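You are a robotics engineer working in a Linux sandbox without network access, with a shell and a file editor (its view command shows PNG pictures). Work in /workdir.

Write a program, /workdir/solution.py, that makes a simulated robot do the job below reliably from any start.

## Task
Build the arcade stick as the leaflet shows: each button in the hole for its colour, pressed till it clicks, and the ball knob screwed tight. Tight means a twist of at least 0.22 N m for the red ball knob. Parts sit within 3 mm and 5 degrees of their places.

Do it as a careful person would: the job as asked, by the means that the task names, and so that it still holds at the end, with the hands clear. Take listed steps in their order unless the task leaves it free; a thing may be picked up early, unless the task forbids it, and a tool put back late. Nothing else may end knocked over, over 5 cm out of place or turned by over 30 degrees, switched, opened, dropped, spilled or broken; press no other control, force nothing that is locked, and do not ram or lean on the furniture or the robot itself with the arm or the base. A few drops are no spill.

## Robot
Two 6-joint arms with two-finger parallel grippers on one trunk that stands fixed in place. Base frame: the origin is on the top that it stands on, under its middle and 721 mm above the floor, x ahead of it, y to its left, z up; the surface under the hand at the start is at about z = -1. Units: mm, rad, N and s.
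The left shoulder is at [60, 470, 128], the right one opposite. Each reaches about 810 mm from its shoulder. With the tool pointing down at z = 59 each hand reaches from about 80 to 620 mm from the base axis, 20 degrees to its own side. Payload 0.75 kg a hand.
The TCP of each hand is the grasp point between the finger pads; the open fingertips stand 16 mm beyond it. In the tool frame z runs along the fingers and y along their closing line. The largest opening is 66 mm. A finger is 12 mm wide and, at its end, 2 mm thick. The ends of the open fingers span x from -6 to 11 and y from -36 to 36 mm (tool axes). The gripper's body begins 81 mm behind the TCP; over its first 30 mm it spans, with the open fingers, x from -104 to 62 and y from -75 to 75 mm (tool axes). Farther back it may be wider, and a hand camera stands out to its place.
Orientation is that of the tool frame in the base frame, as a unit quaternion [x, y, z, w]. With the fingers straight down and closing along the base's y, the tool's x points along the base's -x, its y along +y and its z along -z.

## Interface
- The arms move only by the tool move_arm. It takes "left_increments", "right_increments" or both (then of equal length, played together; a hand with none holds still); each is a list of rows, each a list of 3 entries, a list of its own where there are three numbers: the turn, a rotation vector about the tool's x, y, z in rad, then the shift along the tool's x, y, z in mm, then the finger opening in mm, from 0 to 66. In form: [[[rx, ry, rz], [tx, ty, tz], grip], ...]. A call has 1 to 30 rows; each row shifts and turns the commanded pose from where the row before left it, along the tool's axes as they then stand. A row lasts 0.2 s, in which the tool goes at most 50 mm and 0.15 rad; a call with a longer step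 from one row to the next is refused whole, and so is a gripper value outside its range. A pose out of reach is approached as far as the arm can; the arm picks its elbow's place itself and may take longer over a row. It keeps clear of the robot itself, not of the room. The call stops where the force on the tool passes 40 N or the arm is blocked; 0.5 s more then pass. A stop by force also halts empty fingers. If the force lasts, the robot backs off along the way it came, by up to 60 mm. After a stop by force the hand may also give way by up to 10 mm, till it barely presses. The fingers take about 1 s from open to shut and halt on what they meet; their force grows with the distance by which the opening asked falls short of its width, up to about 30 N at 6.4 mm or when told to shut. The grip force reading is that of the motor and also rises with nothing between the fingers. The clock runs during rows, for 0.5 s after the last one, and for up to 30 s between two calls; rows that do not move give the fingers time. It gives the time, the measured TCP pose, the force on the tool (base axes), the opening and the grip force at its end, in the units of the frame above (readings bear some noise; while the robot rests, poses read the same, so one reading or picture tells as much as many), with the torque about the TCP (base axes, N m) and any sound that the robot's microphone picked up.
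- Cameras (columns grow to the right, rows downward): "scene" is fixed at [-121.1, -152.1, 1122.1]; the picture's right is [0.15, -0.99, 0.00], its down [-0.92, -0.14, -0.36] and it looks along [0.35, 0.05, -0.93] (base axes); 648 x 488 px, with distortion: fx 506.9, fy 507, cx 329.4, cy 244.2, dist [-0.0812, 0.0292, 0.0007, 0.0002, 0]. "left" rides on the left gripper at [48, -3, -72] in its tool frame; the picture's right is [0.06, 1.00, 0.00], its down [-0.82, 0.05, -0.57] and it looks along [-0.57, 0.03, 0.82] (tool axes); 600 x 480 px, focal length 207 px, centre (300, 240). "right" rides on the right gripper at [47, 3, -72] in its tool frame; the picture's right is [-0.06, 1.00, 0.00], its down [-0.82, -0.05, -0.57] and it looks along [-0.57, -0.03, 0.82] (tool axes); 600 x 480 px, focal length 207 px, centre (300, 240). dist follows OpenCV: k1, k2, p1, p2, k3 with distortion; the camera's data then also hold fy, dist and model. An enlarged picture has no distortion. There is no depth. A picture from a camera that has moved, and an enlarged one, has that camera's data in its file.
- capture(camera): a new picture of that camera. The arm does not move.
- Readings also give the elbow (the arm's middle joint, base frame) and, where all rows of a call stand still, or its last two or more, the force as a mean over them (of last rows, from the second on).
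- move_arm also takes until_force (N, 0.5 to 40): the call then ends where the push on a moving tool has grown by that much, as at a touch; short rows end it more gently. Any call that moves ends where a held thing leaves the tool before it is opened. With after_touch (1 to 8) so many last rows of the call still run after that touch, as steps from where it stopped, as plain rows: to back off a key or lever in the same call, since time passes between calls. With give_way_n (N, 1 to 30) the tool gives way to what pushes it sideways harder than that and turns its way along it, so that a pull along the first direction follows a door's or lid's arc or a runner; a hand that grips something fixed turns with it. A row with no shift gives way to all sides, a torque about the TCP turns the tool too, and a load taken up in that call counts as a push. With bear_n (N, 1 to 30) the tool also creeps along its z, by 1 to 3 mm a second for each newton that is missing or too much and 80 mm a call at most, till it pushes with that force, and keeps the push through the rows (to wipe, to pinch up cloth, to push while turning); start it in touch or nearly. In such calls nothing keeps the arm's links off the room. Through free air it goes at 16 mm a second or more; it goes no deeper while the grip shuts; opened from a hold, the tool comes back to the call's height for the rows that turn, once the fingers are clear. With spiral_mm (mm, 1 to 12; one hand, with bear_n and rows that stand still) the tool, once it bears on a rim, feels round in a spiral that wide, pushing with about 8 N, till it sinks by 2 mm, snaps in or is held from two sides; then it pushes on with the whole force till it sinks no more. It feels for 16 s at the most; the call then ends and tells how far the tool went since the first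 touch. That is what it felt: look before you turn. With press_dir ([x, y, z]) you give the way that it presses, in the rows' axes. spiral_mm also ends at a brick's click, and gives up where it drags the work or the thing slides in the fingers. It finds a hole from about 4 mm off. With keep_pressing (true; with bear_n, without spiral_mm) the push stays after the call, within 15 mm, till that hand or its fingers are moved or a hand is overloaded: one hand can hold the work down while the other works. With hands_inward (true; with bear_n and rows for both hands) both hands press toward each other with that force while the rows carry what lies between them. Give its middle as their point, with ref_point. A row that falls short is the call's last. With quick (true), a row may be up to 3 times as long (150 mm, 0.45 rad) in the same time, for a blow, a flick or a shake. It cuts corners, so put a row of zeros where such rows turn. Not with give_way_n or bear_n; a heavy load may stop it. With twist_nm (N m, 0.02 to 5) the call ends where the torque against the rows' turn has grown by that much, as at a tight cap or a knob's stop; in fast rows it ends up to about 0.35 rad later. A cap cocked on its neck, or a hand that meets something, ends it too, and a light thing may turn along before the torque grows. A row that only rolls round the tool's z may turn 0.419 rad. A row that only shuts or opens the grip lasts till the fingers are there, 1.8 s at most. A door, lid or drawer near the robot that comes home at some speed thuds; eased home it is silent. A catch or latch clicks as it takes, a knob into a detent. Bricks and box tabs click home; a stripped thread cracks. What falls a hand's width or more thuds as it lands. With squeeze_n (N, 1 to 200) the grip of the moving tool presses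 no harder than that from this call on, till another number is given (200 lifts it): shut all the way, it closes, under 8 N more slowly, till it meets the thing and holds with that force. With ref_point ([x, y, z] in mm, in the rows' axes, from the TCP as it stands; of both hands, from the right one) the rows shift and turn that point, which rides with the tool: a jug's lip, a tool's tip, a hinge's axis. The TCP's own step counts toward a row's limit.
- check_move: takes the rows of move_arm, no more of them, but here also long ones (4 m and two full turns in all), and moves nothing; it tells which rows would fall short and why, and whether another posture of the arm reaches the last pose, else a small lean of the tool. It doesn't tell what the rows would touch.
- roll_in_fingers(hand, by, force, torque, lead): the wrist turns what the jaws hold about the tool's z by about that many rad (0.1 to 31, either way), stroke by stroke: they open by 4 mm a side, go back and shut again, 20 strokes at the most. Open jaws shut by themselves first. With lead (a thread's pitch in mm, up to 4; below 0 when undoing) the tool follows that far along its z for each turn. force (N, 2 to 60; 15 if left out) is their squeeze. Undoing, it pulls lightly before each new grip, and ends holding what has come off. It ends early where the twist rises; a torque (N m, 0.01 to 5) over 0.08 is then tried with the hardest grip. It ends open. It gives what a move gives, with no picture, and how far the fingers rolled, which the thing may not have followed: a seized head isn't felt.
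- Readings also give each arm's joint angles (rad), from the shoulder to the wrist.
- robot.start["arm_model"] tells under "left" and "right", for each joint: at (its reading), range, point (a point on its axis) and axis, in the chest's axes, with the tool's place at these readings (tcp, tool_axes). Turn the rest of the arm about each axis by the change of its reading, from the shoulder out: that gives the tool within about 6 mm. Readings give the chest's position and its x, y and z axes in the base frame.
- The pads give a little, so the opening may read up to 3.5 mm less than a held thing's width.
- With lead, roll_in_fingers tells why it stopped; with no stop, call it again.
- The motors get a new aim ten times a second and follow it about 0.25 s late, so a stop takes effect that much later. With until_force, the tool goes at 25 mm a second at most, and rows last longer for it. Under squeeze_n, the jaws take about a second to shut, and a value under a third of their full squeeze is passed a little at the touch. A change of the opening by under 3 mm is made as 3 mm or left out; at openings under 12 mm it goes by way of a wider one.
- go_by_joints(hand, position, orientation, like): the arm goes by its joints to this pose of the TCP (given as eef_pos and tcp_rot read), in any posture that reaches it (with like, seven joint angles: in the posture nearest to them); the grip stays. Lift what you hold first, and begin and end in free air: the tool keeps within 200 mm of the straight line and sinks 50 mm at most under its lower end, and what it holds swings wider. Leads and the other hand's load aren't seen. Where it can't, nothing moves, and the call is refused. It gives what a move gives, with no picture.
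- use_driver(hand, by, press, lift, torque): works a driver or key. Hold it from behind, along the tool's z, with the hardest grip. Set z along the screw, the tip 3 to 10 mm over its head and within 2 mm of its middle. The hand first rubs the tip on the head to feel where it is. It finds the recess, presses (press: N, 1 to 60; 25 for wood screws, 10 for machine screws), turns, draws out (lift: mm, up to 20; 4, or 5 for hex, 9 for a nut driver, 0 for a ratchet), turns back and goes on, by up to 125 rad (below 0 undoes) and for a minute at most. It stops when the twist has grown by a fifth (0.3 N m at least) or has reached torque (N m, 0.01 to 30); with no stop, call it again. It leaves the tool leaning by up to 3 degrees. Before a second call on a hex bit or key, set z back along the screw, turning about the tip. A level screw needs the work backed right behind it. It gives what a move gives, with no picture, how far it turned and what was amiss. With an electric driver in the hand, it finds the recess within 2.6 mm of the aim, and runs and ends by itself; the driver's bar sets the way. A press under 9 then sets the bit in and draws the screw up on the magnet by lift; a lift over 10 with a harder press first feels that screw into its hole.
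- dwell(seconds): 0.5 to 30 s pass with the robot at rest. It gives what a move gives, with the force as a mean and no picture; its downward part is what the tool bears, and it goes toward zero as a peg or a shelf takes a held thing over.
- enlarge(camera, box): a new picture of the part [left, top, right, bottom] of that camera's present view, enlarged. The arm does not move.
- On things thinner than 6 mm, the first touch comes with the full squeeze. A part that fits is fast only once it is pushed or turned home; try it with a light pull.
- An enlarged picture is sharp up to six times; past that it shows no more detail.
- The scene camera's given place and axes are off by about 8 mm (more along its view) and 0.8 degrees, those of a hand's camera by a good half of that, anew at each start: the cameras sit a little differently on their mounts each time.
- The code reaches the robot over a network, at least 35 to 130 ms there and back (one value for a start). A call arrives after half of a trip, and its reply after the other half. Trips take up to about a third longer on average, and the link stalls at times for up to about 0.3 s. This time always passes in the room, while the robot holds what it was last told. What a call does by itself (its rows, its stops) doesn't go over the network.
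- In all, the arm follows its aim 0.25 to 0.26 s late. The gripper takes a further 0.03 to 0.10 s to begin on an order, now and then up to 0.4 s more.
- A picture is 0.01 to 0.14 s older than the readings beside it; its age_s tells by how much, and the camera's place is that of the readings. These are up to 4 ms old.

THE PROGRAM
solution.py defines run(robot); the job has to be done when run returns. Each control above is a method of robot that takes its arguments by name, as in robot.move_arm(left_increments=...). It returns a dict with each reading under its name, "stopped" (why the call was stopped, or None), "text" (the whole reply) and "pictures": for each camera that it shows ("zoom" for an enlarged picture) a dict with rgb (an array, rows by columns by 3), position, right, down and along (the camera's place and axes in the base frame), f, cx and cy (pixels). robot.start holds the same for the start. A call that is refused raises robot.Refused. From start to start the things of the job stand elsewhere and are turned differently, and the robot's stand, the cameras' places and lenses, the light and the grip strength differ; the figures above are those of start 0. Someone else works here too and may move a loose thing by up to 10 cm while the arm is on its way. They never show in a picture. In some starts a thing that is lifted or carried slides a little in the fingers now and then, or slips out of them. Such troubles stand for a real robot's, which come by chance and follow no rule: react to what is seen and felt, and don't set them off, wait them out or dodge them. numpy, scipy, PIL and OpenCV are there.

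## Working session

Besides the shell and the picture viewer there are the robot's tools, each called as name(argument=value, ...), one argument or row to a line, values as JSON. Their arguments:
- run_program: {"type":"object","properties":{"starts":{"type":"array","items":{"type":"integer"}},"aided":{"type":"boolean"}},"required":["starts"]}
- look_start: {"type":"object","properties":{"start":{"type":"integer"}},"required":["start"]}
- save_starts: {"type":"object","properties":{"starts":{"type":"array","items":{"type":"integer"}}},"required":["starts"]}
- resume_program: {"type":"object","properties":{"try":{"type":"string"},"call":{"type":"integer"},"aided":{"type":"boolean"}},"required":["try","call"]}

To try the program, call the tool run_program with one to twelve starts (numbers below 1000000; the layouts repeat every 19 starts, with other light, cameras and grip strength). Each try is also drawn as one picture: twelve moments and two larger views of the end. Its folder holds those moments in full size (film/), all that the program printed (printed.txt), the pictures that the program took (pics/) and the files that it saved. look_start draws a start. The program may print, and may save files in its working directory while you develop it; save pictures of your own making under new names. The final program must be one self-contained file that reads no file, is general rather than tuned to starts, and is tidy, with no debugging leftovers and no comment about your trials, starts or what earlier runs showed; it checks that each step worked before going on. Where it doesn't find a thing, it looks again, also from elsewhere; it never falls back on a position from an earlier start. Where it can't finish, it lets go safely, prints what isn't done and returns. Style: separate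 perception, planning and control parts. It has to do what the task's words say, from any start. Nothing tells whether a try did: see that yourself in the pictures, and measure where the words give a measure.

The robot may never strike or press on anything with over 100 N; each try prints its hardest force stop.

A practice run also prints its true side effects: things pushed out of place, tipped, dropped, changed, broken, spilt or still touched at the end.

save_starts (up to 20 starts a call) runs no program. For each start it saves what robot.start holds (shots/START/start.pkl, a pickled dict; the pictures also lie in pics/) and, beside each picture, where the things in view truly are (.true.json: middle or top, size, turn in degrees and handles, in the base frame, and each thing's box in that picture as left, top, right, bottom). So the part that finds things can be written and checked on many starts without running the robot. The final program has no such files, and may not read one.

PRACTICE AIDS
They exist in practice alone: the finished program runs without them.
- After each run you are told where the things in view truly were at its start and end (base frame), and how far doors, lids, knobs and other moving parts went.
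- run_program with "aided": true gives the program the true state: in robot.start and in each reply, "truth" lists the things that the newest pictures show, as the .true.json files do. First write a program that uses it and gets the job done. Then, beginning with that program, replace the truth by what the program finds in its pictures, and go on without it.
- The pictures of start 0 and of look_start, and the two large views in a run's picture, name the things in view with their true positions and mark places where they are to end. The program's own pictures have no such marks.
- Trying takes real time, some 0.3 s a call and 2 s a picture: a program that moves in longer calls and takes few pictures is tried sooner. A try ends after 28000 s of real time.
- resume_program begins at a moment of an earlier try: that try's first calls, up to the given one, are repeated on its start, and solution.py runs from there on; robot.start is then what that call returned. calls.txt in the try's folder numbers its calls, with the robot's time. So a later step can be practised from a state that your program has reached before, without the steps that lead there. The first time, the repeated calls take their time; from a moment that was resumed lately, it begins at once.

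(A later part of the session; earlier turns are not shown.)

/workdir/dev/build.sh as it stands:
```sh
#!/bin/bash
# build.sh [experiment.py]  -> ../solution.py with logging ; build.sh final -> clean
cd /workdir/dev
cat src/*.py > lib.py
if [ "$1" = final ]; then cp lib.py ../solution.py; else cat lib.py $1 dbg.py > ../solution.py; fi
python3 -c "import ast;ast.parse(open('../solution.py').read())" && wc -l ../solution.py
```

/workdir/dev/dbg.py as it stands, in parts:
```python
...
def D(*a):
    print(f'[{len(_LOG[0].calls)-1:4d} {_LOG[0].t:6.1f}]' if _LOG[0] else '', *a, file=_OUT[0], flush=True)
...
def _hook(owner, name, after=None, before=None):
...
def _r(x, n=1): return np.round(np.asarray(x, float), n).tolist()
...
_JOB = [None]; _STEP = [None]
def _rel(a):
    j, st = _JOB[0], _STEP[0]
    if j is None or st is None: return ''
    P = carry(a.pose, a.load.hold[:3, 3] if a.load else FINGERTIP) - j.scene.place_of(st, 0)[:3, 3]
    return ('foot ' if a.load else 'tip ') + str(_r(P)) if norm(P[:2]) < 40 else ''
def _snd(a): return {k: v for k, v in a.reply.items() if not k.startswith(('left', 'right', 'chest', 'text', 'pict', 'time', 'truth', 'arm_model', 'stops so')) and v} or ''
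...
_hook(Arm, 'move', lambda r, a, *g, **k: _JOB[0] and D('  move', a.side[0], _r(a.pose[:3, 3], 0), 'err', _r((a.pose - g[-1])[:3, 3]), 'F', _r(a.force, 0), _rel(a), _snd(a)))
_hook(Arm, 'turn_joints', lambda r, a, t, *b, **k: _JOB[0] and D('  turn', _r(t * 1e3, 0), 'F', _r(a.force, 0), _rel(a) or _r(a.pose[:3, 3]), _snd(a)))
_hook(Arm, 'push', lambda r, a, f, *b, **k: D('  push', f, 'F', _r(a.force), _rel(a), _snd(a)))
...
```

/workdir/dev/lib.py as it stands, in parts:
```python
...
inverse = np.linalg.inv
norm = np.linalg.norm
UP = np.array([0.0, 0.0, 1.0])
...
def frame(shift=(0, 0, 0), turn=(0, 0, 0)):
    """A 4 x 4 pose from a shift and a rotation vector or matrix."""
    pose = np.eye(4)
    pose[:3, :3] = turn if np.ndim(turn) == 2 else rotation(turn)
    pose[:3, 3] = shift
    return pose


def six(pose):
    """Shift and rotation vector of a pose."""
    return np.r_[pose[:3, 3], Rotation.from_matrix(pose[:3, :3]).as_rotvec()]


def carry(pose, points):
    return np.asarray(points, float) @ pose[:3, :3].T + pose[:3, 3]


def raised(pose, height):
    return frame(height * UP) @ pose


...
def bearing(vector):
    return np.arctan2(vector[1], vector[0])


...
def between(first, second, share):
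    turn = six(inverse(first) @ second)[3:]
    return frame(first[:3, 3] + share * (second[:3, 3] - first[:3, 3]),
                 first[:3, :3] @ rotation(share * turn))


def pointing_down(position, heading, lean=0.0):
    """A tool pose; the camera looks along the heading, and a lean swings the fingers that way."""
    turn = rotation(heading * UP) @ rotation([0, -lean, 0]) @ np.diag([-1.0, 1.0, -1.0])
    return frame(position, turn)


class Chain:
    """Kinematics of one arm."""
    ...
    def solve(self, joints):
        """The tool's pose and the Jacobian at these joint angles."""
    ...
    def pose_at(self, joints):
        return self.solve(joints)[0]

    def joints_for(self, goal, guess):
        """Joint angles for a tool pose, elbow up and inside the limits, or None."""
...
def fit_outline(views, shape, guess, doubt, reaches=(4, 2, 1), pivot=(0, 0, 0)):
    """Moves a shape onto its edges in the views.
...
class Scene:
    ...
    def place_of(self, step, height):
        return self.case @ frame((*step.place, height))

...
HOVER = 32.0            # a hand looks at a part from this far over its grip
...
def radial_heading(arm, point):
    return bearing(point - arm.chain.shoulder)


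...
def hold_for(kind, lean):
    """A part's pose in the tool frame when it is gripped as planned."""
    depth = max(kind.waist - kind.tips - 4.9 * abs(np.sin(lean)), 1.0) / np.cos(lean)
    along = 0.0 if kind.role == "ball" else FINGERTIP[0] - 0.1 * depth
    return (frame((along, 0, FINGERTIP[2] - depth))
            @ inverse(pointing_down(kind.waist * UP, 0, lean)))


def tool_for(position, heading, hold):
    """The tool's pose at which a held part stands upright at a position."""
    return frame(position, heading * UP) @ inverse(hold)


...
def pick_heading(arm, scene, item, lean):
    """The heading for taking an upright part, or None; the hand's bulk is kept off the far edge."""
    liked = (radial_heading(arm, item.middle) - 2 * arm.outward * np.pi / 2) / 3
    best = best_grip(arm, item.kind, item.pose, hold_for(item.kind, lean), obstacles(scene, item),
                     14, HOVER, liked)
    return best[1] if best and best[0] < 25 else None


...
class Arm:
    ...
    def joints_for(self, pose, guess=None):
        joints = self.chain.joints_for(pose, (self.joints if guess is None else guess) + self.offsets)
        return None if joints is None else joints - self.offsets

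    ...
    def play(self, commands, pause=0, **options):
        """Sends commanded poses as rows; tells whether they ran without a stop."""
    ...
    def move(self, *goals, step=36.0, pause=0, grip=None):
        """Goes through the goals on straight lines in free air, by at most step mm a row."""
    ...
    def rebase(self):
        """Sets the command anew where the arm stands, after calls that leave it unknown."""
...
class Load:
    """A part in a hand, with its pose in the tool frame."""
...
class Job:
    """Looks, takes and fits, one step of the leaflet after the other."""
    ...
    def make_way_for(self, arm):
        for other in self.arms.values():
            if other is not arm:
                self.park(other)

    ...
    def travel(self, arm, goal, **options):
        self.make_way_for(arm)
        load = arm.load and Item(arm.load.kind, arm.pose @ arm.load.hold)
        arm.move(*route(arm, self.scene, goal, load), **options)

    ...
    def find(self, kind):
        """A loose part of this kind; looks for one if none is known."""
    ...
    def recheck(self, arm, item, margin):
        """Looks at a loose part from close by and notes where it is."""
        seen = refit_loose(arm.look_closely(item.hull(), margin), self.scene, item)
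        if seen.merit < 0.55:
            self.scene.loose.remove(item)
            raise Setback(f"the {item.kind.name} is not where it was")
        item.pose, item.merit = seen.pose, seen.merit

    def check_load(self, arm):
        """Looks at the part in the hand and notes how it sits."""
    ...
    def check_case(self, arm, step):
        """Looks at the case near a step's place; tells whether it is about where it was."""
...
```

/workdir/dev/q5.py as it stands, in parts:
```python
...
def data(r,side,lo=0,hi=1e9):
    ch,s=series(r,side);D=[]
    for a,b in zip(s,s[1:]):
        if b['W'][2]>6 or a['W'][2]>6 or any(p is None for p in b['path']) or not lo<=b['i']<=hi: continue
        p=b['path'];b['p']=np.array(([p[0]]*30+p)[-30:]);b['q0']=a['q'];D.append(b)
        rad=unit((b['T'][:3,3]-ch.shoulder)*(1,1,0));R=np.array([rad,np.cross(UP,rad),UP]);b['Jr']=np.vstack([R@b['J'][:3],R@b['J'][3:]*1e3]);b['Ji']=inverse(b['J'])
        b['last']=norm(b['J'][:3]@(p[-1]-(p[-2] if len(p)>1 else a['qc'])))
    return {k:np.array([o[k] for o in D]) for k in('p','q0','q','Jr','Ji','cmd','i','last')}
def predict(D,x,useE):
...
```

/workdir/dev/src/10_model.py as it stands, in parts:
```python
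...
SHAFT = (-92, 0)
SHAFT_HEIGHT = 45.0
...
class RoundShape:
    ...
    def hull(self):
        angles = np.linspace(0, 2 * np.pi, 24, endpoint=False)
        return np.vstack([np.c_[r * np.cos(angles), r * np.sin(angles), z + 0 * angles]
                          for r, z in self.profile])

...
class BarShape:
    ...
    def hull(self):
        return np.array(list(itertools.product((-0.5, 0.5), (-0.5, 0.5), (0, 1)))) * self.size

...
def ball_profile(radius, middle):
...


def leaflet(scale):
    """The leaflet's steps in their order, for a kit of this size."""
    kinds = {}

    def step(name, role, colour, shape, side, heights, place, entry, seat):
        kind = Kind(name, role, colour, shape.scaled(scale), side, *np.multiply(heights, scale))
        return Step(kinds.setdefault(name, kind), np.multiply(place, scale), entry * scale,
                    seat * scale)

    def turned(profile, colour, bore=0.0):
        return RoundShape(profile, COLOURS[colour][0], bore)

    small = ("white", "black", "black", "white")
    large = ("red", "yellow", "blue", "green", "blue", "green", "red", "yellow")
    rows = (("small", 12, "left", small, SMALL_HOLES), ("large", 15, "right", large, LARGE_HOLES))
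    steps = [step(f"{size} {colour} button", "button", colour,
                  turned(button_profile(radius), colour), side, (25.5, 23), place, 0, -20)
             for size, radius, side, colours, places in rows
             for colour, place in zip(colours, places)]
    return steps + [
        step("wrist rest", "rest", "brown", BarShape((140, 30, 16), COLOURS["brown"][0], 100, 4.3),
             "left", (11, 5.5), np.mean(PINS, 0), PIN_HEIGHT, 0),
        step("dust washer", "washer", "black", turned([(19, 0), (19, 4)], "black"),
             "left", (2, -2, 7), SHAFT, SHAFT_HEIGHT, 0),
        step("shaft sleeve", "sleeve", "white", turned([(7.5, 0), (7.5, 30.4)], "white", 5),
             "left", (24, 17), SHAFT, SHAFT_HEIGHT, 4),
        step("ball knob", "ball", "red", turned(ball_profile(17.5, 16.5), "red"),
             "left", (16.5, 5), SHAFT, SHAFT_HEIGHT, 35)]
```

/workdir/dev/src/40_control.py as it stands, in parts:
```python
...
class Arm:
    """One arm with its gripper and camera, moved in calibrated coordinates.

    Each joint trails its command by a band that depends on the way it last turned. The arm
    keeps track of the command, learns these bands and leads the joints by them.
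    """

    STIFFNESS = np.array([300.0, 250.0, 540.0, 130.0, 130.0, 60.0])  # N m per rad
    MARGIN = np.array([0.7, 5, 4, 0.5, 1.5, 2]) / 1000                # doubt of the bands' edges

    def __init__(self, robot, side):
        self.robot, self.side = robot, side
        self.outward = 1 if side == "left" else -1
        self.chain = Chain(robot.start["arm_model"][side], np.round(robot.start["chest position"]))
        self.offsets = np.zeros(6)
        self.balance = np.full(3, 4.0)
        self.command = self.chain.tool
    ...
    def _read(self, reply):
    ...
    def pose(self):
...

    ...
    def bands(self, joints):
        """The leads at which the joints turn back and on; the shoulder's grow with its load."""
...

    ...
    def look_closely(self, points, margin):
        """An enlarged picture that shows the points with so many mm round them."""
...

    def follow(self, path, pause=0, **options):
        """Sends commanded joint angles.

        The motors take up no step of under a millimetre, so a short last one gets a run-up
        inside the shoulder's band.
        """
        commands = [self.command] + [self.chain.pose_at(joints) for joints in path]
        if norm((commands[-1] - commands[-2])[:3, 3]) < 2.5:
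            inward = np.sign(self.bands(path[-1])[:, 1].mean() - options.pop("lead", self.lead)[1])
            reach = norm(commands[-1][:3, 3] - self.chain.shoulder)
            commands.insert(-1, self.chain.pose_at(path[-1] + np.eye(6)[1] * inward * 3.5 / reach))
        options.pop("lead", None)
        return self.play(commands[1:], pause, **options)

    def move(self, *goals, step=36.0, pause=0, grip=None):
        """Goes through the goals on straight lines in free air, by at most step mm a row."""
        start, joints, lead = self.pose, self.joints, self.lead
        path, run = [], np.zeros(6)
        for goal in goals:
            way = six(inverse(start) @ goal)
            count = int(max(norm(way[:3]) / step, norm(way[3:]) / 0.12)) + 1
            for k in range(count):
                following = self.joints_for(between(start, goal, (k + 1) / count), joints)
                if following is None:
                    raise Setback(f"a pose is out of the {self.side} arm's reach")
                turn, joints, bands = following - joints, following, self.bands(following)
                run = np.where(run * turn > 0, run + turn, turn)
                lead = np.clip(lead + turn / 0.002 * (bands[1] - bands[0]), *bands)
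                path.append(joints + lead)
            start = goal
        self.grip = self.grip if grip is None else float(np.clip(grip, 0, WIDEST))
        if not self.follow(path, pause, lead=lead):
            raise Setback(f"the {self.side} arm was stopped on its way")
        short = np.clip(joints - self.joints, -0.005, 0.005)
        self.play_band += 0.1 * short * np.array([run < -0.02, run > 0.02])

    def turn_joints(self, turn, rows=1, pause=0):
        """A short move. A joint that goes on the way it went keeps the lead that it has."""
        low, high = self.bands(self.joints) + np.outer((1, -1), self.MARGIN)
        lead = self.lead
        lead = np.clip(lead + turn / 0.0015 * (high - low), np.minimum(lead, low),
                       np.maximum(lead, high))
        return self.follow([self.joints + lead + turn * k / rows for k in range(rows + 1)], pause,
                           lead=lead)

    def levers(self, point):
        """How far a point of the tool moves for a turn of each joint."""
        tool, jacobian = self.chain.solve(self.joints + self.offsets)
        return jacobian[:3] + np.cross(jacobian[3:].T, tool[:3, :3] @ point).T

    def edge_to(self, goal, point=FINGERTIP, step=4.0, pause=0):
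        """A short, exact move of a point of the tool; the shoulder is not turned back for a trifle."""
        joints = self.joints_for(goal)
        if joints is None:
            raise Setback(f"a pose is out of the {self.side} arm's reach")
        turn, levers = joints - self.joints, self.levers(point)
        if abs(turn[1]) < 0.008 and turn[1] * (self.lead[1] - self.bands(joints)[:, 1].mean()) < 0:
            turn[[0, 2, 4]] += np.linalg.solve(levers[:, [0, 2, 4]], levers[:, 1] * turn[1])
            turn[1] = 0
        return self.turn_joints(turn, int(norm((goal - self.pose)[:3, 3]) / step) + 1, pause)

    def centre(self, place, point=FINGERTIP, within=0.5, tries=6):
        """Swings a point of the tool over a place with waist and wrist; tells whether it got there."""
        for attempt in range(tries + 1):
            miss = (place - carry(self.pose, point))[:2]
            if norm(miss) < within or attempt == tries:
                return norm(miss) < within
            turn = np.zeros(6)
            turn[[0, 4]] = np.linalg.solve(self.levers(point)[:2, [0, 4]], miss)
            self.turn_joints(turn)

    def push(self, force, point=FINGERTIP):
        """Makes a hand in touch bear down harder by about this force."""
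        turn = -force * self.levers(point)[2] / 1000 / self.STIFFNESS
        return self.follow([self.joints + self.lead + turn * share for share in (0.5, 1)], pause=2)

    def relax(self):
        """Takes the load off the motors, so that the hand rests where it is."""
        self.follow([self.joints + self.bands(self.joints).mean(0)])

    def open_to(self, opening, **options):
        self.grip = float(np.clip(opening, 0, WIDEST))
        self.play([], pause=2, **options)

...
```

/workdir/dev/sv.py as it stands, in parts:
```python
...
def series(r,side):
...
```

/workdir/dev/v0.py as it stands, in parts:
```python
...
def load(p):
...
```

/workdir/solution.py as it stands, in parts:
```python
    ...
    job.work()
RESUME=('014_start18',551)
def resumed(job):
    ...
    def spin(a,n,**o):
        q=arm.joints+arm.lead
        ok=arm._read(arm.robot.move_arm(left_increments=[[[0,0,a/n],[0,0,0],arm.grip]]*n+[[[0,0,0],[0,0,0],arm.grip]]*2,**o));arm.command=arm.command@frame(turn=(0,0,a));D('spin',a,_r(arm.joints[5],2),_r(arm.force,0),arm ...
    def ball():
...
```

```bash
cd /workdir/dev; W=240 ./lg 017 24 | grep -v " open\|relax"
```

```text
24 turn [-0,0,0,0,9,0] F [-2,6,-1] foot [-0.4,0.3,43.1] 
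25 turn [-1,0,0,0,-2,0] F [-2,5,-0] foot [-0.4,0.1,42.6] 
26 turn [-1,0,0,0,-1,0] F [-2,5,-0] foot [-0.1,-0.8,42.5] 
27 turn [0,3,6,0,-9,-0] F [-1,1,5] foot [0.6,-2.2,41.4] 
28 turn [0,3,6,0,-9,-0] F [0,-5,11] foot [0.9,-3.7,39.9] 
30 spin -2.221000071843794 2.23 [1,2,6] -0.04 6.1 28.9 foot [4.5,-1.6,40.9] 
31 ball [-0.34,-0.77,36.69] 0.13793103448275862 []
32 push 8 F [1,1.2,7.7] foot [3.6,-1.3,35.8] 
33 push 8 F [1,1.4,12.6] foot [3.6,-1,35.4] 
34 spin 1.5 0.75 [1,-5,15] 0.06 -5.1 27.9 foot [0.4,-3.5,35.1] 
35 spin 1.5 -0.75 [-4,4,16] 0.06 -12.3 27.9 foot [-3.4,-1.1,34.4] 
36 spin 1.5 -2.25 [-4,9,22] 0.06 -9.0 27.9 foot [-1,3.4,34.2] 
37 ball [-1.24,2.53,36.7] 0.43478260869565216 [{'name': 'red ball knob','centre': [219,67,96],'size': [33,33,31],'yaw': 146,'tilt': 14,'foot_top_z': [75,116]}]
40 spin -4.5 2.24 [-0,1,-1] -0.05 6.2 42.8 foot [-1.4,3.4,34.9] 
42 push 8 F [0.4,1,-0.2] foot [1.2,2.6,35.1] 
43 push 8 F [-0.6,3.3,7.5] foot [1.2,2.6,35] 
44 push 8 F [-0.4,3.5,15.2] foot [1.2,2.6,34.9] 
45 spin 1.5 0.76 [3,-9,9] 0.09 -6.9 4.9 foot [1.7,-0.5,32.1] 
46 push 8 F [2.9,-6.4,14.6] foot [1.5,-0.5,31.6] 
47 spin 1.5 -0.74 [1,-3,18] 0.12 -8.2 4.9 foot [0.9,2.2,30.4] 
48 spin 1.5 -2.24 [6,-11,12] 0.08 -11.9 1.7 foot [5.9,-1.9,30.6] 
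49 ball [0,0,34] 0.0 [{'name': 'red ball knob','centre': [409,-143,11],'size': [33,33,31],'yaw': 84,'tilt': 52,'foot_top_z': [-14,36]}]
52 spin -4.5 2.26 [1,-2,1] 0.0 3.2 43.4 foot [6,-2.5,32] 
54 push 8 F [-6.1,5.1,3] foot [0.4,-1.6,30.9] 
55 push 8 F [-4.2,2.1,7.9] foot [0.3,-1.6,30.8] 
56 push 8 F [-5.3,5.8,15.8] foot [0.4,-1.6,30.8] 
57 spin 1.5 0.77 [-4,5,16] 0.04 -5.0 4.9 foot [2.2,-0.2,30.1] 
58 spin 1.5 -0.73 [-6,6,17] 0.08 -5.2 4.9 foot [1,-2.3,30.1] 
59 spin 1.5 -2.23 [-4,4,22] 0.06 -10.9 4.9 foot [1.9,-0.3,30.3] 
60 ball [-1.39,0.9,34.77] 0.16666666666666666 [{'name': 'red ball knob','centre': [409,-143,11],'size': [33,33,31],'yaw': 84,'tilt': 52,'foot_top_z': [-14,36]}]
63 spin -4.5 2.27 [-1,3,-1] 0.02 1.2 43.0 foot [1.6,0.2,30.9] 
65 push 8 F [-1.4,3.8,-0.2] foot [1.5,0.2,30.8] 
66 push 8 F [-1.9,3.2,8.4] foot [1.5,0.2,30.8] 
67 push 8 F [-2.2,4,15.9] foot [1.4,0.1,30.7] 
68 spin 1.5 0.78 [-0,1,14] 0.11 -9.9 4.9 foot [3.3,-0.6,30.3] 
69 spin 1.5 -0.72 [-2,2,15] 0.09 -6.2 4.9 foot [1.5,-0.9,30.2] 
70 spin 1.5 -2.23 [-0,0,17] 0.03 0.1 4.9 foot [2.6,-0.8,30.2] 
71 ball [-1.08,0.28,34.52] 0.18181818181818182 [{'name': 'red ball knob','centre': [409,-143,11],'size': [33,33,31],'yaw': 84,'tilt': 52,'foot_top_z': [-14,36]}]
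74 spin -4.5 2.27 [-1,3,-1] -0.04 5.2 43.0 foot [2.6,-0.7,31.4] 
76 push 8 F [-3.1,5.7,1.4] foot [1.3,-0.5,31.2] 
77 push 8 F [-3.1,7,9] foot [1.3,-0.5,31.2] 
78 push 8 F [-3.1,7.5,15.7] foot [1.4,-0.5,31.1] 
79 spin 1.5 0.78 [-1,2,14] 0.07 -7.9 4.9 foot [2.2,0,30.3] 
80 spin 1.5 -0.72 [-4,3,17] 0.08 -4.2 4.9 foot [1.4,-1.4,30.2] 
81 spin 1.5 -2.22 [-2,4,22] 0.06 -2.9 4.9 foot [2.2,-0.4,30.5] 
82 ball [-1.08,0.68,34.61] 0.18181818181818182 [{'name': 'red ball knob','centre': [409,-143,11],'size': [33,33,31],'yaw': 84,'tilt': 52,'foot_top_z': [-14,36]}]
85 spin -4.5 2.27 [-1,2,0] -0.01 8.3 43.0 foot [2.5,0.3,31.9] 
87 push 8 F [-0.7,1.4,11.8] foot [1.8,0.1,31.8] 
88 spin 1.5 0.78 [-0,1,2] 0.08 -2.9 4.9 foot [2.4,-0.2,31.7] 
89 push 8 F [-1,1.1,9.1] foot [2.4,-0.2,31.6] 
90 push 8 F [-1,1.7,15.8] foot [2.4,-0.2,31.6] 
91 spin 1.5 -0.72 [-3,3,15] 0.02 -3.2 5.1 foot [1.7,-0.9,30.5] 
92 spin 1.5 -2.22 [-0,-0,15] 0.05 -5.9 4.9 foot [3.2,-0.8,30.5] 
93 ball [-0.91,-0.21,34.38] 0.16666666666666666 [{'name': 'red ball knob','centre': [409,-143,11],'size': [33,33,31],'yaw': 84,'tilt': 52,'foot_top_z': [-14,36]}]
96 spin -4.5 2.27 [-1,3,-1] -0.04 9.3 43.0 foot [3.8,-0.4,31.5] 
98 ball [0.88,0.08,34.1] 0.03333333333333333 [{'name': 'red ball knob','centre': [409,-143,11],'size': [33,33,31],'yaw': 84,'tilt': 52,'foot_top_z': [-14,36]}]
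101 move l [218,64,138] err [0.5,1,-1.7] F [0,-0,-4] tip [0.7,-2,81.8] 
102 case 102 (170,170,[0.2,1.6,-0,0.3,-0.1,-6.1])
103 []
```

```bash
cd /workdir/dev; which gcc cc g++ clang; cat > q7.py <<'EOF'
from q5 import *
import time
def ticks(r,side):
    st=r.calls[0][2];ch=Chain(st['arm_model'][side],np.round(st['chest position']));cmd=None;out={}
    for i,(n,kw,rep) in enumerate(r.calls):
        if n=='go_by_joints' and kw['hand']==side: cmd=frame(kw['position'],Rotation.from_quat(kw['orientation']).as_matrix());out[i]=[cmd]
        elif n=='move_arm' and side+'_increments' in kw:
            P=[]
            for a,b,g in kw[side+'_increments']: n2=cmd@frame(b,a);P+=[between(cmd,n2,.5),n2];cmd=n2
            out[i]=P
    return ch,out
def sim(ch,T,q,lam,tp,tr,w,gain,minit):
    res={};W=np.r_[1e-3,1e-3,1e-3,w,w,w]
    tool,J=ch.solve(q)
    for i,P in T.items():
        Q=[]
        if len(P)>12: q=ch.joints_for(P[-13],EX[i]) ; q=EX[i] if q is None else q; tool,J=ch.solve(q);P=P[-12:]
        for g in P+P[-1:]*3:
            for it in range(40):
                Rr=g[:3,:3]@tool[:3,:3].T
                e=np.r_[g[:3,3]-tool[:3,3],(Rr[2,1]-Rr[1,2])/2,(Rr[0,2]-Rr[2,0])/2,(Rr[1,0]-Rr[0,1])/2]
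                if it>=minit and norm(e[:3])<tp and norm(e[3:])<tr: break
                A=J*W[:,None];q=q+gain*A.T@np.linalg.solve(A@A.T+lam**2*np.eye(6),e*W);tool,J=ch.solve(q)
            Q.append(q)
        res[i]=np.array(([Q[0]]*30+Q)[-30:])
    return res
r=Run('014*');side='right';D=data(r,side);ch,T=ticks(r,side);EX={o['i']:o['qc'] for o in series(r,side)[1]};T={i:P for i,P in T.items() if i in EX};q0=next(iter(EX.values()))
np.set_printoptions(precision=1)
x0=np.r_[0,2.8,-1.7,0,0,0,0,-15,0,0,0,0,2,15,8,1,3,3,-15,10,-20,0,0,0]
for par in eval(sys.argv[1]):
    S=sim(ch,T,q0,*par);D['p']=np.array([S[i] for i in D['i']])
    f=least_squares(lambda x:np.r_[(predict(D,x,1)[1]/2).ravel(),(x-x0)*.1],x0,loss='soft_l1',max_nfev=15);e,dq=predict(D,f.x,1)
    print(par,round(f.cost),np.sqrt((e**2).mean(0)).round(2).tolist(),np.sqrt((dq**2).mean(0)),flush=True)
EOF
time python3 q7.py "[(0.001,.01,1e-4,1,1,0)]+[(l,1,tr,1,1,0) for l in (.001,.05,.1,.2) for tr in (.005,.02)]+[(.1,.5,.01,1,1,0),(.1,2,.01,1,1,0),(.05,1,.01,1,.5,0),(.05,1,.01,.1,1,0),(.1,1,.01,.3,1,0)]"
```

```text
(0.001, 0.01, 0.0001, 1, 1, 0) 859 [1.02, 0.66, 1.13, 1.71, 3.61, 2.18] [2.3 3.2 5.1 2.  4.4 3.3]
(0.001, 1, 0.005, 1, 1, 0) 850 [1.03, 0.66, 1.1, 1.7, 3.58, 2.2] [2.2 3.2 5.1 2.  4.3 3.3]
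(0.001, 1, 0.02, 1, 1, 0) 850 [1.03, 0.66, 1.1, 1.7, 3.58, 2.2] [2.2 3.2 5.1 2.  4.3 3.3]
(0.05, 1, 0.005, 1, 1, 0) 839 [1.03, 0.66, 1.11, 1.7, 3.57, 2.18] [2.3 3.1 5.1 2.  4.4 3.4]
(0.05, 1, 0.02, 1, 1, 0) 839 [1.03, 0.66, 1.11, 1.7, 3.57, 2.18] [2.3 3.1 5.1 2.  4.4 3.4]
(0.1, 1, 0.005, 1, 1, 0) 851 [1.04, 0.66, 1.08, 1.7, 3.54, 2.16] [2.3 3.  5.2 2.  4.4 3.4]
(0.1, 1, 0.02, 1, 1, 0) 851 [1.04, 0.66, 1.08, 1.7, 3.54, 2.16] [2.3 3.  5.2 2.  4.4 3.4]
(0.2, 1, 0.005, 1, 1, 0) 854 [1.08, 0.64, 1.1, 1.71, 3.53, 2.14] [2.2 2.9 5.3 2.  4.4 3.4]
(0.2, 1, 0.02, 1, 1, 0) 854 [1.08, 0.64, 1.1, 1.71, 3.53, 2.14] [2.2 2.9 5.3 2.  4.4 3.4]
(0.1, 0.5, 0.01, 1, 1, 0) 837 [1.02, 0.65, 1.1, 1.71, 3.49, 2.17] [2.2 3.1 5.1 2.  4.3 3.3]
(0.1, 2, 0.01, 1, 1, 0) 890 [1.12, 0.65, 1.2, 1.71, 3.56, 2.19] [2.2 3.  5.6 2.  4.6 3.4]
(0.05, 1, 0.01, 1, 0.5, 0) 846 [1.03, 0.65, 1.07, 1.67, 3.52, 2.24] [2.2 3.  5.1 2.  4.4 3.5]
(0.05, 1, 0.01, 0.1, 1, 0) 1041 [1.11, 0.64, 1.21, 2.33, 4.48, 2.28] [2.6 3.1 5.8 2.8 5.3 4.5]
(0.1, 1, 0.01, 0.3, 1, 0) 881 [1.06, 0.64, 1.11, 1.77, 3.48, 2.17] [2.3 2.9 5.5 2.1 4.5 3.5]which: no gcc in (/usr/local/sbin:/usr/local/bin:/usr/sbin:/usr/bin:/sbin:/bin)
which: no cc in (/usr/local/sbin:/usr/local/bin:/usr/sbin:/usr/bin:/sbin:/bin)
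which: no g++ in (/usr/local/sbin:/usr/local/bin:/usr/sbin:/usr/bin:/sbin:/bin)
which: no clang in (/usr/local/sbin:/usr/local/bin:/usr/sbin:/usr/bin:/sbin:/bin)

real	0m9.352s
user	0m11.935s
sys	0m0.172s
```

```bash
cd /workdir/dev; cat > e2.py <<'EOF'
def run(robot):
    job=Job(robot);arm=job.arms['left']
    for a in job.arms.values(): a.rebase()
    job.make_way_for(arm)
    g=pointing_down((260,60,150),radial_heading(arm,np.array([260,60,0])))
    arm.move(raised(g,60),raised(g,30),pause=2)
    E=np.eye(6)/1000;st=dict(c=arm.joints+arm.lead)
    def go(name,path,pause=0):
        q=arm.joints;arm.play([arm.chain.pose_at(st['c']+p) for p in path],pause);st['c']=st['c']+path[-1]
        D(name,'dq',_r((arm.joints-q)*1e3,1)[:5],'lead',_r((st['c']-arm.joints)*1e3,0))
    z=np.zeros(6);down=np.linalg.solve(arm.chain.solve(arm.joints)[1],[0,0,-3,0,0,0])
    wig=lambda t:[t+30*E[5],t]
    for k in range(3): go('down',[down])
    for k in range(2): go('still',[z],3)
    for k in range(2): go('wig',wig(z))
    for k in range(2): go('blip',[-8*E[1],z])
    for k in range(3): go('down',[down])
    for k in range(2): go('blip',[-8*E[1],z])
    for k in range(3): go('downwig',wig(down))
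    for k in range(3): go('slowdown',[down*(i+1)/4 for i in range(4)])
    for j,a,n in((4,3,5),(0,2,5),(2,5,6)):
        for s in(1,-1):
            for k in range(n): go(f'j{j} {s*a}',wig(s*a*E[j]))
    for s in(1,-1):
        for k in range(5): go(f'plain j4 {s*3}',[s*3*E[4]])
EOF
./build.sh e2.py
```

```text
1683 ../solution.py
```

run_program(
  starts=[18],
  aided=true,
)

```text
start 18: the program ran to its end; ended at 69 s after 66 calls; force stops 0; side effects: none; picture: runs/018_start18/film.png
truly, at the start (base frame, mm): arcade stick case middle [213.0, -23.0, 40.0], turned -95.0 degrees; wrist rest middle [254.0, 273.0, 11.0], turned -77.0 degrees; dust washer middle [196.0, 210.0, 12.0], turned -77.0 degrees; shaft sleeve middle [184.0, 261.0, 17.0], turned -77.0 degrees; small white button middle [107.0, 214.0, 19.0], turned -77.0 degrees; small black button middle [86.0, 303.0, 19.0], turned -77.0 degrees; small black button middle [117.0, 170.0, 19.0], turned -77.0 degrees; small white button middle [96.0, 259.0, 19.0], turned -77.0 degrees; large red button middle [305.0, -392.0, 19.0], turned -77.0 degrees; large yellow button middle [207.0, -295.0, 19.0], turned -77.0 degrees; large blue button middle [363.0, -318.0, 19.0], turned -77.0 degrees; large green button middle [234.0, -409.0, 19.0], turned -77.0 degrees; large blue button middle [278.0, -278.0, 19.0], turned -77.0 degrees; large green button middle [349.0, -261.0, 19.0], turned -77.0 degrees; large red button middle [220.0, -352.0, 19.0], turned -77.0 degrees; large yellow button middle [291.0, -335.0, 19.0], turned -77.0 degrees
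truly, at the end (base frame, mm): arcade stick case middle [213.0, -23.0, 40.0], turned -95.0 degrees; wrist rest middle [254.0, 273.0, 11.0], turned -77.0 degrees; dust washer middle [196.0, 210.0, 12.0], turned -77.0 degrees; shaft sleeve middle [184.0, 261.0, 17.0], turned -77.0 degrees; small white button middle [107.0, 214.0, 19.0], turned -77.0 degrees; small black button middle [86.0, 303.0, 19.0], turned -77.0 degrees; small black button middle [117.0, 170.0, 19.0], turned -77.0 degrees; small white button middle [96.0, 259.0, 19.0], turned -77.0 degrees; large red button middle [305.0, -392.0, 19.0], turned -77.0 degrees; large yellow button middle [207.0, -295.0, 19.0], turned -77.0 degrees; large blue button middle [363.0, -318.0, 19.0], turned -77.0 degrees; large green button middle [234.0, -409.0, 19.0], turned -77.0 degrees; large blue button middle [278.0, -278.0, 19.0], turned -77.0 degrees; large green button middle [349.0, -261.0, 19.0], turned -77.0 degrees; large red button middle [220.0, -352.0, 19.0], turned -77.0 degrees; large yellow button middle [291.0, -335.0, 19.0], turned -77.0 degrees
calls 67 sim 68.8 real 47 cpu 1
```

```bash
cd /workdir/dev; W=240 ./lg 018 | cut -d' ' -f2-
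```

```text
down dq [0.5,0.6,6.7,0.2,-7.5] lead [1,-40,2,4,-6,-3]
down dq [0.2,0.4,9.8,0.1,-10.3] lead [1,-40,1,4,-6,-3]
down dq [-0.4,-1,11.2,-0.2,-10.3] lead [1,-38,-1,4,-5,-3]
still dq [-0,0.2,0.1,0,-0] lead [1,-39,-1,4,-5,-3]
still dq [0,0,0,0,0] lead [1,-39,-1,4,-5,-3]
wig dq [-0,0,-0,-0,-0] lead [1,-39,-1,4,-5,-2]
wig dq [0,-0,0,0,0] lead [1,-39,-1,4,-5,-3]
blip dq [-0.1,-0.3,-0.3,-0,-2.6] lead [1,-38,-1,4,-2,-2]
blip dq [0.1,-0.2,2.2,0,-0.7] lead [1,-38,-3,4,-2,-2]
down dq [0.1,0.1,4.8,0,-9.2] lead [1,-38,2,4,-2,-2]
down dq [0.1,-0.1,9.5,0,-7.8] lead [1,-37,1,4,-4,-2]
down dq [0.3,0.6,11.5,0.1,-11] lead [1,-37,-1,4,-3,-2]
blip dq [0,-0.3,0.7,0,0.2] lead [1,-37,-2,4,-3,-2]
blip dq [1,0.1,0.2,-0,-1.4] lead [-0,-37,-2,4,-2,-3]
downwig dq [0.4,-0.3,7.2,0.2,-9.5] lead [-1,-36,0,3,-2,-3]
downwig dq [0,0.7,7.7,0,-7.8] lead [-1,-37,2,3,-4,-5]
downwig dq [0.1,-0.4,14,0,-13.8] lead [-1,-36,-3,3,-0,-7]
slowdown dq [-0.2,-0.3,9.5,-0.1,-10.5] lead [-1,-35,-3,3,1,-5]
slowdown dq [-0.2,0.4,7.1,-0.1,-7.2] lead [-0,-35,-1,3,-2,-5]
slowdown dq [0.3,0.3,11.1,0.1,-10.9] lead [-1,-35,-3,3,-1,-5]
j4 3 dq [-0.1,-0.1,0.2,-0,0.2] lead [-1,-35,-3,3,2,-2]
j4 3 dq [0.2,-0.1,0.1,0.1,0.1] lead [-1,-34,-3,3,5,-5]
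j4 3 dq [-0.1,0.2,0.8,-0,8.5] lead [-1,-35,-4,3,-1,-3]
j4 3 dq [-0.2,-0.1,-0.8,-0.1,3.4] lead [-0,-35,-3,3,-1,-7]
j4 3 dq [0.4,0.7,-0.3,0.2,6.4] lead [-1,-35,-3,3,-4,-5]
j4 -3 dq [0.1,-0.2,0.3,0,0.3] lead [-1,-35,-3,3,-8,-3]
j4 -3 dq [-0.4,-0.4,0.2,-0.2,-8.6] lead [-1,-35,-3,3,-2,-5]
j4 -3 dq [0,0,0,0,0] lead [-1,-35,-3,3,-5,-5]
j4 -3 dq [-0.1,0.2,-0.3,-0,-0.3] lead [-0,-35,-3,3,-8,-7]
j4 -3 dq [0.3,-1,4.9,0.1,-12.4] lead [-1,-34,-8,3,2,-3]
j0 2 dq [0.9,0.4,0.4,0.4,0.1] lead [0,-34,-8,3,1,-5]
j0 2 dq [2.3,1.1,-0.6,0.1,-1] lead [-0,-35,-8,3,2,-7]
j0 2 dq [2.2,-0.6,0.6,-0.8,0.8] lead [-0,-35,-8,4,2,-10]
j0 2 dq [2,-0.2,0,0.4,0.1] lead [-0,-34,-8,3,2,-5]
j0 2 dq [1.4,0.1,-0.1,-0.3,-0.1] lead [0,-34,-8,3,2,-7]
j0 -2 dq [-0.6,-0.1,0.1,0.6,0.1] lead [-1,-34,-8,3,2,-3]
j0 -2 dq [-0.6,0.1,-0.1,-0.3,-0.1] lead [-2,-34,-8,3,2,-2]
j0 -2 dq [-2.3,-0.3,0.7,-0.6,0.7] lead [-2,-34,-9,4,1,-2]
j0 -2 dq [-2.9,0.2,-0.6,0.5,-0.5] lead [-1,-34,-8,3,1,-5]
j0 -2 dq [-0.8,-0,0,-0.4,0] lead [-2,-34,-8,3,1,-3]
j2 5 dq [-1.7,-0.2,0.6,1.1,3.5] lead [-1,-34,-4,2,-2,-3]
j2 5 dq [-0,0,-0,-0,-0] lead [-1,-34,1,2,-2,-2]
j2 5 dq [0,0.4,7.5,0,-1.6] lead [-1,-35,-1,2,-0,-3]
j2 5 dq [0.4,-0.2,7.8,0.2,0.7] lead [-1,-34,-4,2,-1,-5]
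j2 5 dq [-0,0,-0,-0,-0] lead [-1,-34,1,2,-1,-2]
j2 5 dq [-0.3,-0,8.6,-0.1,-0.3] lead [-1,-34,-3,2,-1,-3]
j2 -5 dq [-0.1,-0.4,0.9,-0,-0.7] lead [-1,-34,-9,2,-0,-7]
j2 -5 dq [0.3,-0.1,-5.6,0.1,4.2] lead [-1,-34,-8,2,-4,-0]
j2 -5 dq [0.1,0.1,-0.2,0,-0.2] lead [-1,-34,-13,2,-4,-0]
j2 -5 dq [-0.5,0.7,-10,-0.2,0.4] lead [-1,-35,-8,2,-5,-2]
j2 -5 dq [0,-0.6,0.6,-0,-0.8] lead [-1,-34,-14,2,-4,-3]
j2 -5 dq [-0.4,0.1,-9.3,-0.2,0.5] lead [-0,-34,-9,3,-4,-5]
plain j4 3 dq [0.2,0.1,-0.1,0.1,-0.1] lead [-1,-34,-9,2,-1,2]
plain j4 3 dq [0,0,0,0,0] lead [-1,-34,-9,2,2,2]
plain j4 3 dq [0,0,0,0,0] lead [-1,-34,-9,2,5,2]
plain j4 3 dq [-0.3,-0.5,-0.9,-0.1,8.5] lead [-0,-34,-8,3,-1,2]
plain j4 3 dq [0,0,0,0,0] lead [-0,-34,-8,3,2,2]
plain j4 -3 dq [0,0,0,0,0] lead [-0,-34,-8,3,-1,2]
plain j4 -3 dq [0,0,0,0,0] lead [-0,-34,-8,3,-4,2]
plain j4 -3 dq [0.2,0.1,0.1,0.1,-7] lead [-0,-34,-8,2,0,2]
plain j4 -3 dq [0,0,0,0,0] lead [-0,-34,-8,2,-3,2]
plain j4 -3 dq [0,0,0,0,0] lead [-0,-34,-8,2,-6,2]
```

```bash
cd /workdir/dev
python3 - <<'EOF'
p='src/40_control.py';s=open(p).read()
a=s.index('    def follow(self');b=s.index('    def move(self')
s=s[:a]+'''    def follow(self, path, pause=0, **options):
        """Sends commanded joint angles."""
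        return self.play([self.chain.pose_at(joints) for joints in path], pause, **options)

'''+s[b:]
s=s.replace("self.follow(path, pause, lead=lead)","self.follow(path, pause)")
a=s.index('    def turn_joints(self');b=s.index('    def push(self')
s=s[:a]+'''    def levers(self, point):
        """How a point of the tool shifts, and the tool turns, for a turn of each joint."""
        tool, jacobian = self.chain.solve(self.joints + self.offsets)
        jacobian[:3] += np.cross(jacobian[3:].T, tool[:3, :3] @ point).T
        return jacobian

    def miss(self, goal, point):
        return carry(goal, point) - carry(self.pose, point)

    def step_down(self, drop, goal, point, gain=0.7, pause=0):
        """Lowers the hand, while waist and wrist swing a point of the tool toward its goal.

        The joints stick and slip, so they follow a small correction only as part of a real move.
        """
        levers = self.levers(point)
        turn = np.linalg.solve(levers, (0, 0, -drop, 0, 0, 0))
        steering = np.r_[self.miss(goal, point)[:2], six(goal @ inverse(self.pose))[5]]
        turn[[0, 4, 5]] += gain * np.linalg.solve(levers[[0, 1, 5]][:, [0, 4, 5]], steering)
        low, high = self.bands(self.joints) + np.outer((1, -1), self.MARGIN)
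        lead = self.lead
        swing = np.r_[turn[0], max(turn[1], 0), turn[2], 0, 0, 0] / 0.0015 * abs(high - low)
        lead = np.clip(lead + swing, np.minimum(lead, low), np.maximum(lead, high))
        shares = np.linspace(0, 1, int(drop / 8) + 2)
        return self.follow([self.joints + lead + share * turn for share in shares], pause)

    def lower(self, goal, point, step=5.0, touch=10.0):
        """Steps down to a goal; tells whether it got there without bearing on something."""
        for _ in range(12):
            gap = -self.miss(goal, point)[2]
            if gap < 1.0:
                return True
            if not self.step_down(gap / max(round(gap / step), 1), goal, point) or self.force[2] > touch:
                break
        return False

'''+s[b:]
s=s.replace("np.array([0.7, 5, 4, 0.5, 1.5, 2])","np.array([1.5, 5, 4, 0, 0, 0])")
open(p,'w').write(s)
p='dbg.py';s=open(p).read()
s=s.replace("_hook(Arm, 'turn_joints', lambda r, a, t, *b, **k: _JOB[0] and D('  turn', _r(t * 1e3, 0), 'F', _r(a.force, 0), _rel(a) or _r(a.pose[:3, 3]), _snd(a)))","_hook(Arm, 'step_down', lambda r, a, t, g, p, *b, **k: _JOB[0] and D('  down', _r(t), 'err', _r(-a.miss(g, p)), 'F', _r(a.force, 0), _rel(a), _snd(a)))")
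open(p,'w').write(s)
p='src/10_model.py';s=open(p).read()
s=s.replace("ball_profile(17.5, 16.5)","ball_profile(17.5, 15)").replace('(16.5, 5), SHAFT, SHAFT_HEIGHT, 35)','(15, 4), SHAFT, SHAFT_HEIGHT, 34.4)')
open(p,'w').write(s)
EOF
cat > e1.py <<'EOF'
RESUME=('014_start18',551)
def resumed(job):
    step=leaflet(job.scene.scale)[-1];_STEP[0]=step
    arm=job.arms['left'];arm.rebase()
    item=job.find(job.steps[-1].kind);kind=item.kind=step.kind;hold=hold_for(kind,0);h=pick_heading(arm,job.scene,item,0)
    tool=lambda:tool_for(item.pose[:3,3],h,hold);P=carry(hold,kind.waist*UP)
    job.travel(arm,raised(tool(),HOVER),grip=50,pause=2);job.recheck(arm,item,20)
    arm.move(raised(tool(),14),step=10);arm.lower(tool(),P,7)
    arm.open_to(0,squeeze_n=14);arm.load=Load(kind,hold);job.scene.loose.remove(item);arm.move(raised(tool(),HOVER),step=12,pause=2);job.check_load(arm)
    place=job.scene.place_of(step,0)[:3,3];h=radial_heading(arm,place)
    tool=lambda z:tool_for(job.scene.place_of(step,z)[:3,3],h,arm.load.hold)
    job.travel(arm,tool(step.entry+20),pause=2);job.check_load(arm);job.check_case(arm,step)
    P=arm.load.hold[:3,3];place=job.scene.place_of(step,0)[:3,3]
    arm.lower(tool(step.entry+2.5),P,6);arm.lower(tool(step.entry-5),P,4,7)
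    arm.open_to(48)
    def ball():
        v=arm.look_closely(carry(frame(place+35*UP),kind.shape.hull()),12)
        it=fit_outline([v],kind.shape,frame(place+35*UP),(3,3,3,0,0,0));D('ball',_r(it.pose[:3,3]-place,2),_r(it.support,2),[(t['yaw'],t['tilt']) for t in _LOG[0].calls[-1][2]['truth'] if 'ball' in t['name']]);return it.pose[2,3]-place[2]
    def spin(a,n,**o):
        arm._read(arm.robot.move_arm(left_increments=[[[0,0,a/n],[0,0,0],arm.grip]]*n+[[[0,0,0],[0,0,0],arm.grip]]*2,**o));arm.command=arm.command@frame(turn=(0,0,a))
        D('spin',a,_r(arm.joints[5],2),_r(arm.force,0),arm.reply['left_torque'][2],_r(arm.lead[5]*1e3),arm.opening,_rel(arm),_snd(arm));return arm.reply['left_torque'][2]
    z=ball();arm.load.hold=frame((0,0,0))@inverse(pointing_down(kind.waist*UP,0,0))
    for k in range(9):
        arm.move(raised(arm.pose,11));spin(arm.joints[5]-2.4,12)
        g=pointing_down(place+(z+kind.waist)*UP,bearing(-arm.pose[:,0]));arm.lower(g,np.zeros(3),5)
        arm.open_to(0)
        for i in range(2):
            if arm.force[2]<7: arm.push(6,np.zeros(3))
        done=False
        if z>34: spin(4.8,12)
        else:
            for i in range(16):
                if spin(.3,1)>0.17: done=True;break
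        if done: break
        arm.relax();arm.open_to(48);z=ball()
    for i in range(14*done):
        if i==3: arm.open_to(0,squeeze_n=200)
        spin(0.07,2)
        D([arm.robot.dwell(seconds=0.5)['left_torque'][2] for _ in range(2)])
    arm.relax();arm.open_to(50);ball()
    arm.load=None;arm.move(raised(arm.pose,50),pause=2);job.check_case(arm,step)
EOF
./build.sh e1.py
```

```text
1689 ../solution.py
```

resume_program(
  try="014_start18",
  call=551,
  aided=true,
)

```text
start 18: the program ran to its end; ended at 906 s after 154 calls; force stops 0; side effects: none; picture: runs/019_start18/film.png
truly, at the start (base frame, mm): arcade stick case middle [213.0, -23.0, 40.0], turned -95.0 degrees; wrist rest middle [254.0, 273.0, 11.0], turned -77.0 degrees; dust washer middle [196.0, 210.0, 12.0], turned -77.0 degrees; shaft sleeve middle [184.0, 261.0, 17.0], turned -77.0 degrees; small white button middle [107.0, 214.0, 19.0], turned -77.0 degrees; small black button middle [86.0, 303.0, 19.0], turned -77.0 degrees; small black button middle [117.0, 170.0, 19.0], turned -77.0 degrees; small white button middle [96.0, 259.0, 19.0], turned -77.0 degrees; large red button middle [305.0, -392.0, 19.0], turned -77.0 degrees; large yellow button middle [207.0, -295.0, 19.0], turned -77.0 degrees; large blue button middle [363.0, -318.0, 19.0], turned -77.0 degrees; large green button middle [234.0, -409.0, 19.0], turned -77.0 degrees; large blue button middle [278.0, -278.0, 19.0], turned -77.0 degrees; large green button middle [349.0, -261.0, 19.0], turned -77.0 degrees; large red button middle [220.0, -352.0, 19.0], turned -77.0 degrees; large yellow button middle [291.0, -335.0, 19.0], turned -77.0 degrees
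truly, at the end (base frame, mm): arcade stick case middle [213.0, -24.0, 40.0], turned -95.0 degrees; wrist rest middle [252.0, 274.0, 11.0], turned -76.0 degrees; dust washer middle [220.0, 64.0, 43.0], turned -10.0 degrees; shaft sleeve middle [221.0, 64.0, 59.0], turned -52.0 degrees; small white button middle [275.0, -132.0, 38.0], turned -24.0 degrees; small black button middle [278.0, -94.0, 38.0], turned 8.0 degrees; small black button middle [281.0, -56.0, 38.0], turned -122.0 degrees; small white button middle [284.0, -18.0, 38.0], turned -58.0 degrees; large red button middle [191.0, -85.0, 38.0], turned -94.0 degrees; large yellow button middle [182.0, -124.0, 39.0], turned -106.0 degrees; large blue button middle [186.0, -4.0, 38.0], turned -111.0 degrees; large green button middle [194.0, -45.0, 38.0], turned -82.0 degrees; large blue button middle [232.0, -88.0, 38.0], turned -72.0 degrees; large green button middle [223.0, -127.0, 38.0], turned -77.0 degrees; large red button middle [228.0, -8.0, 38.0], turned -64.0 degrees; large yellow button middle [236.0, -48.0, 38.0], turned -69.0 degrees
calls 155 sim 906.0 real 395 cpu 2
```

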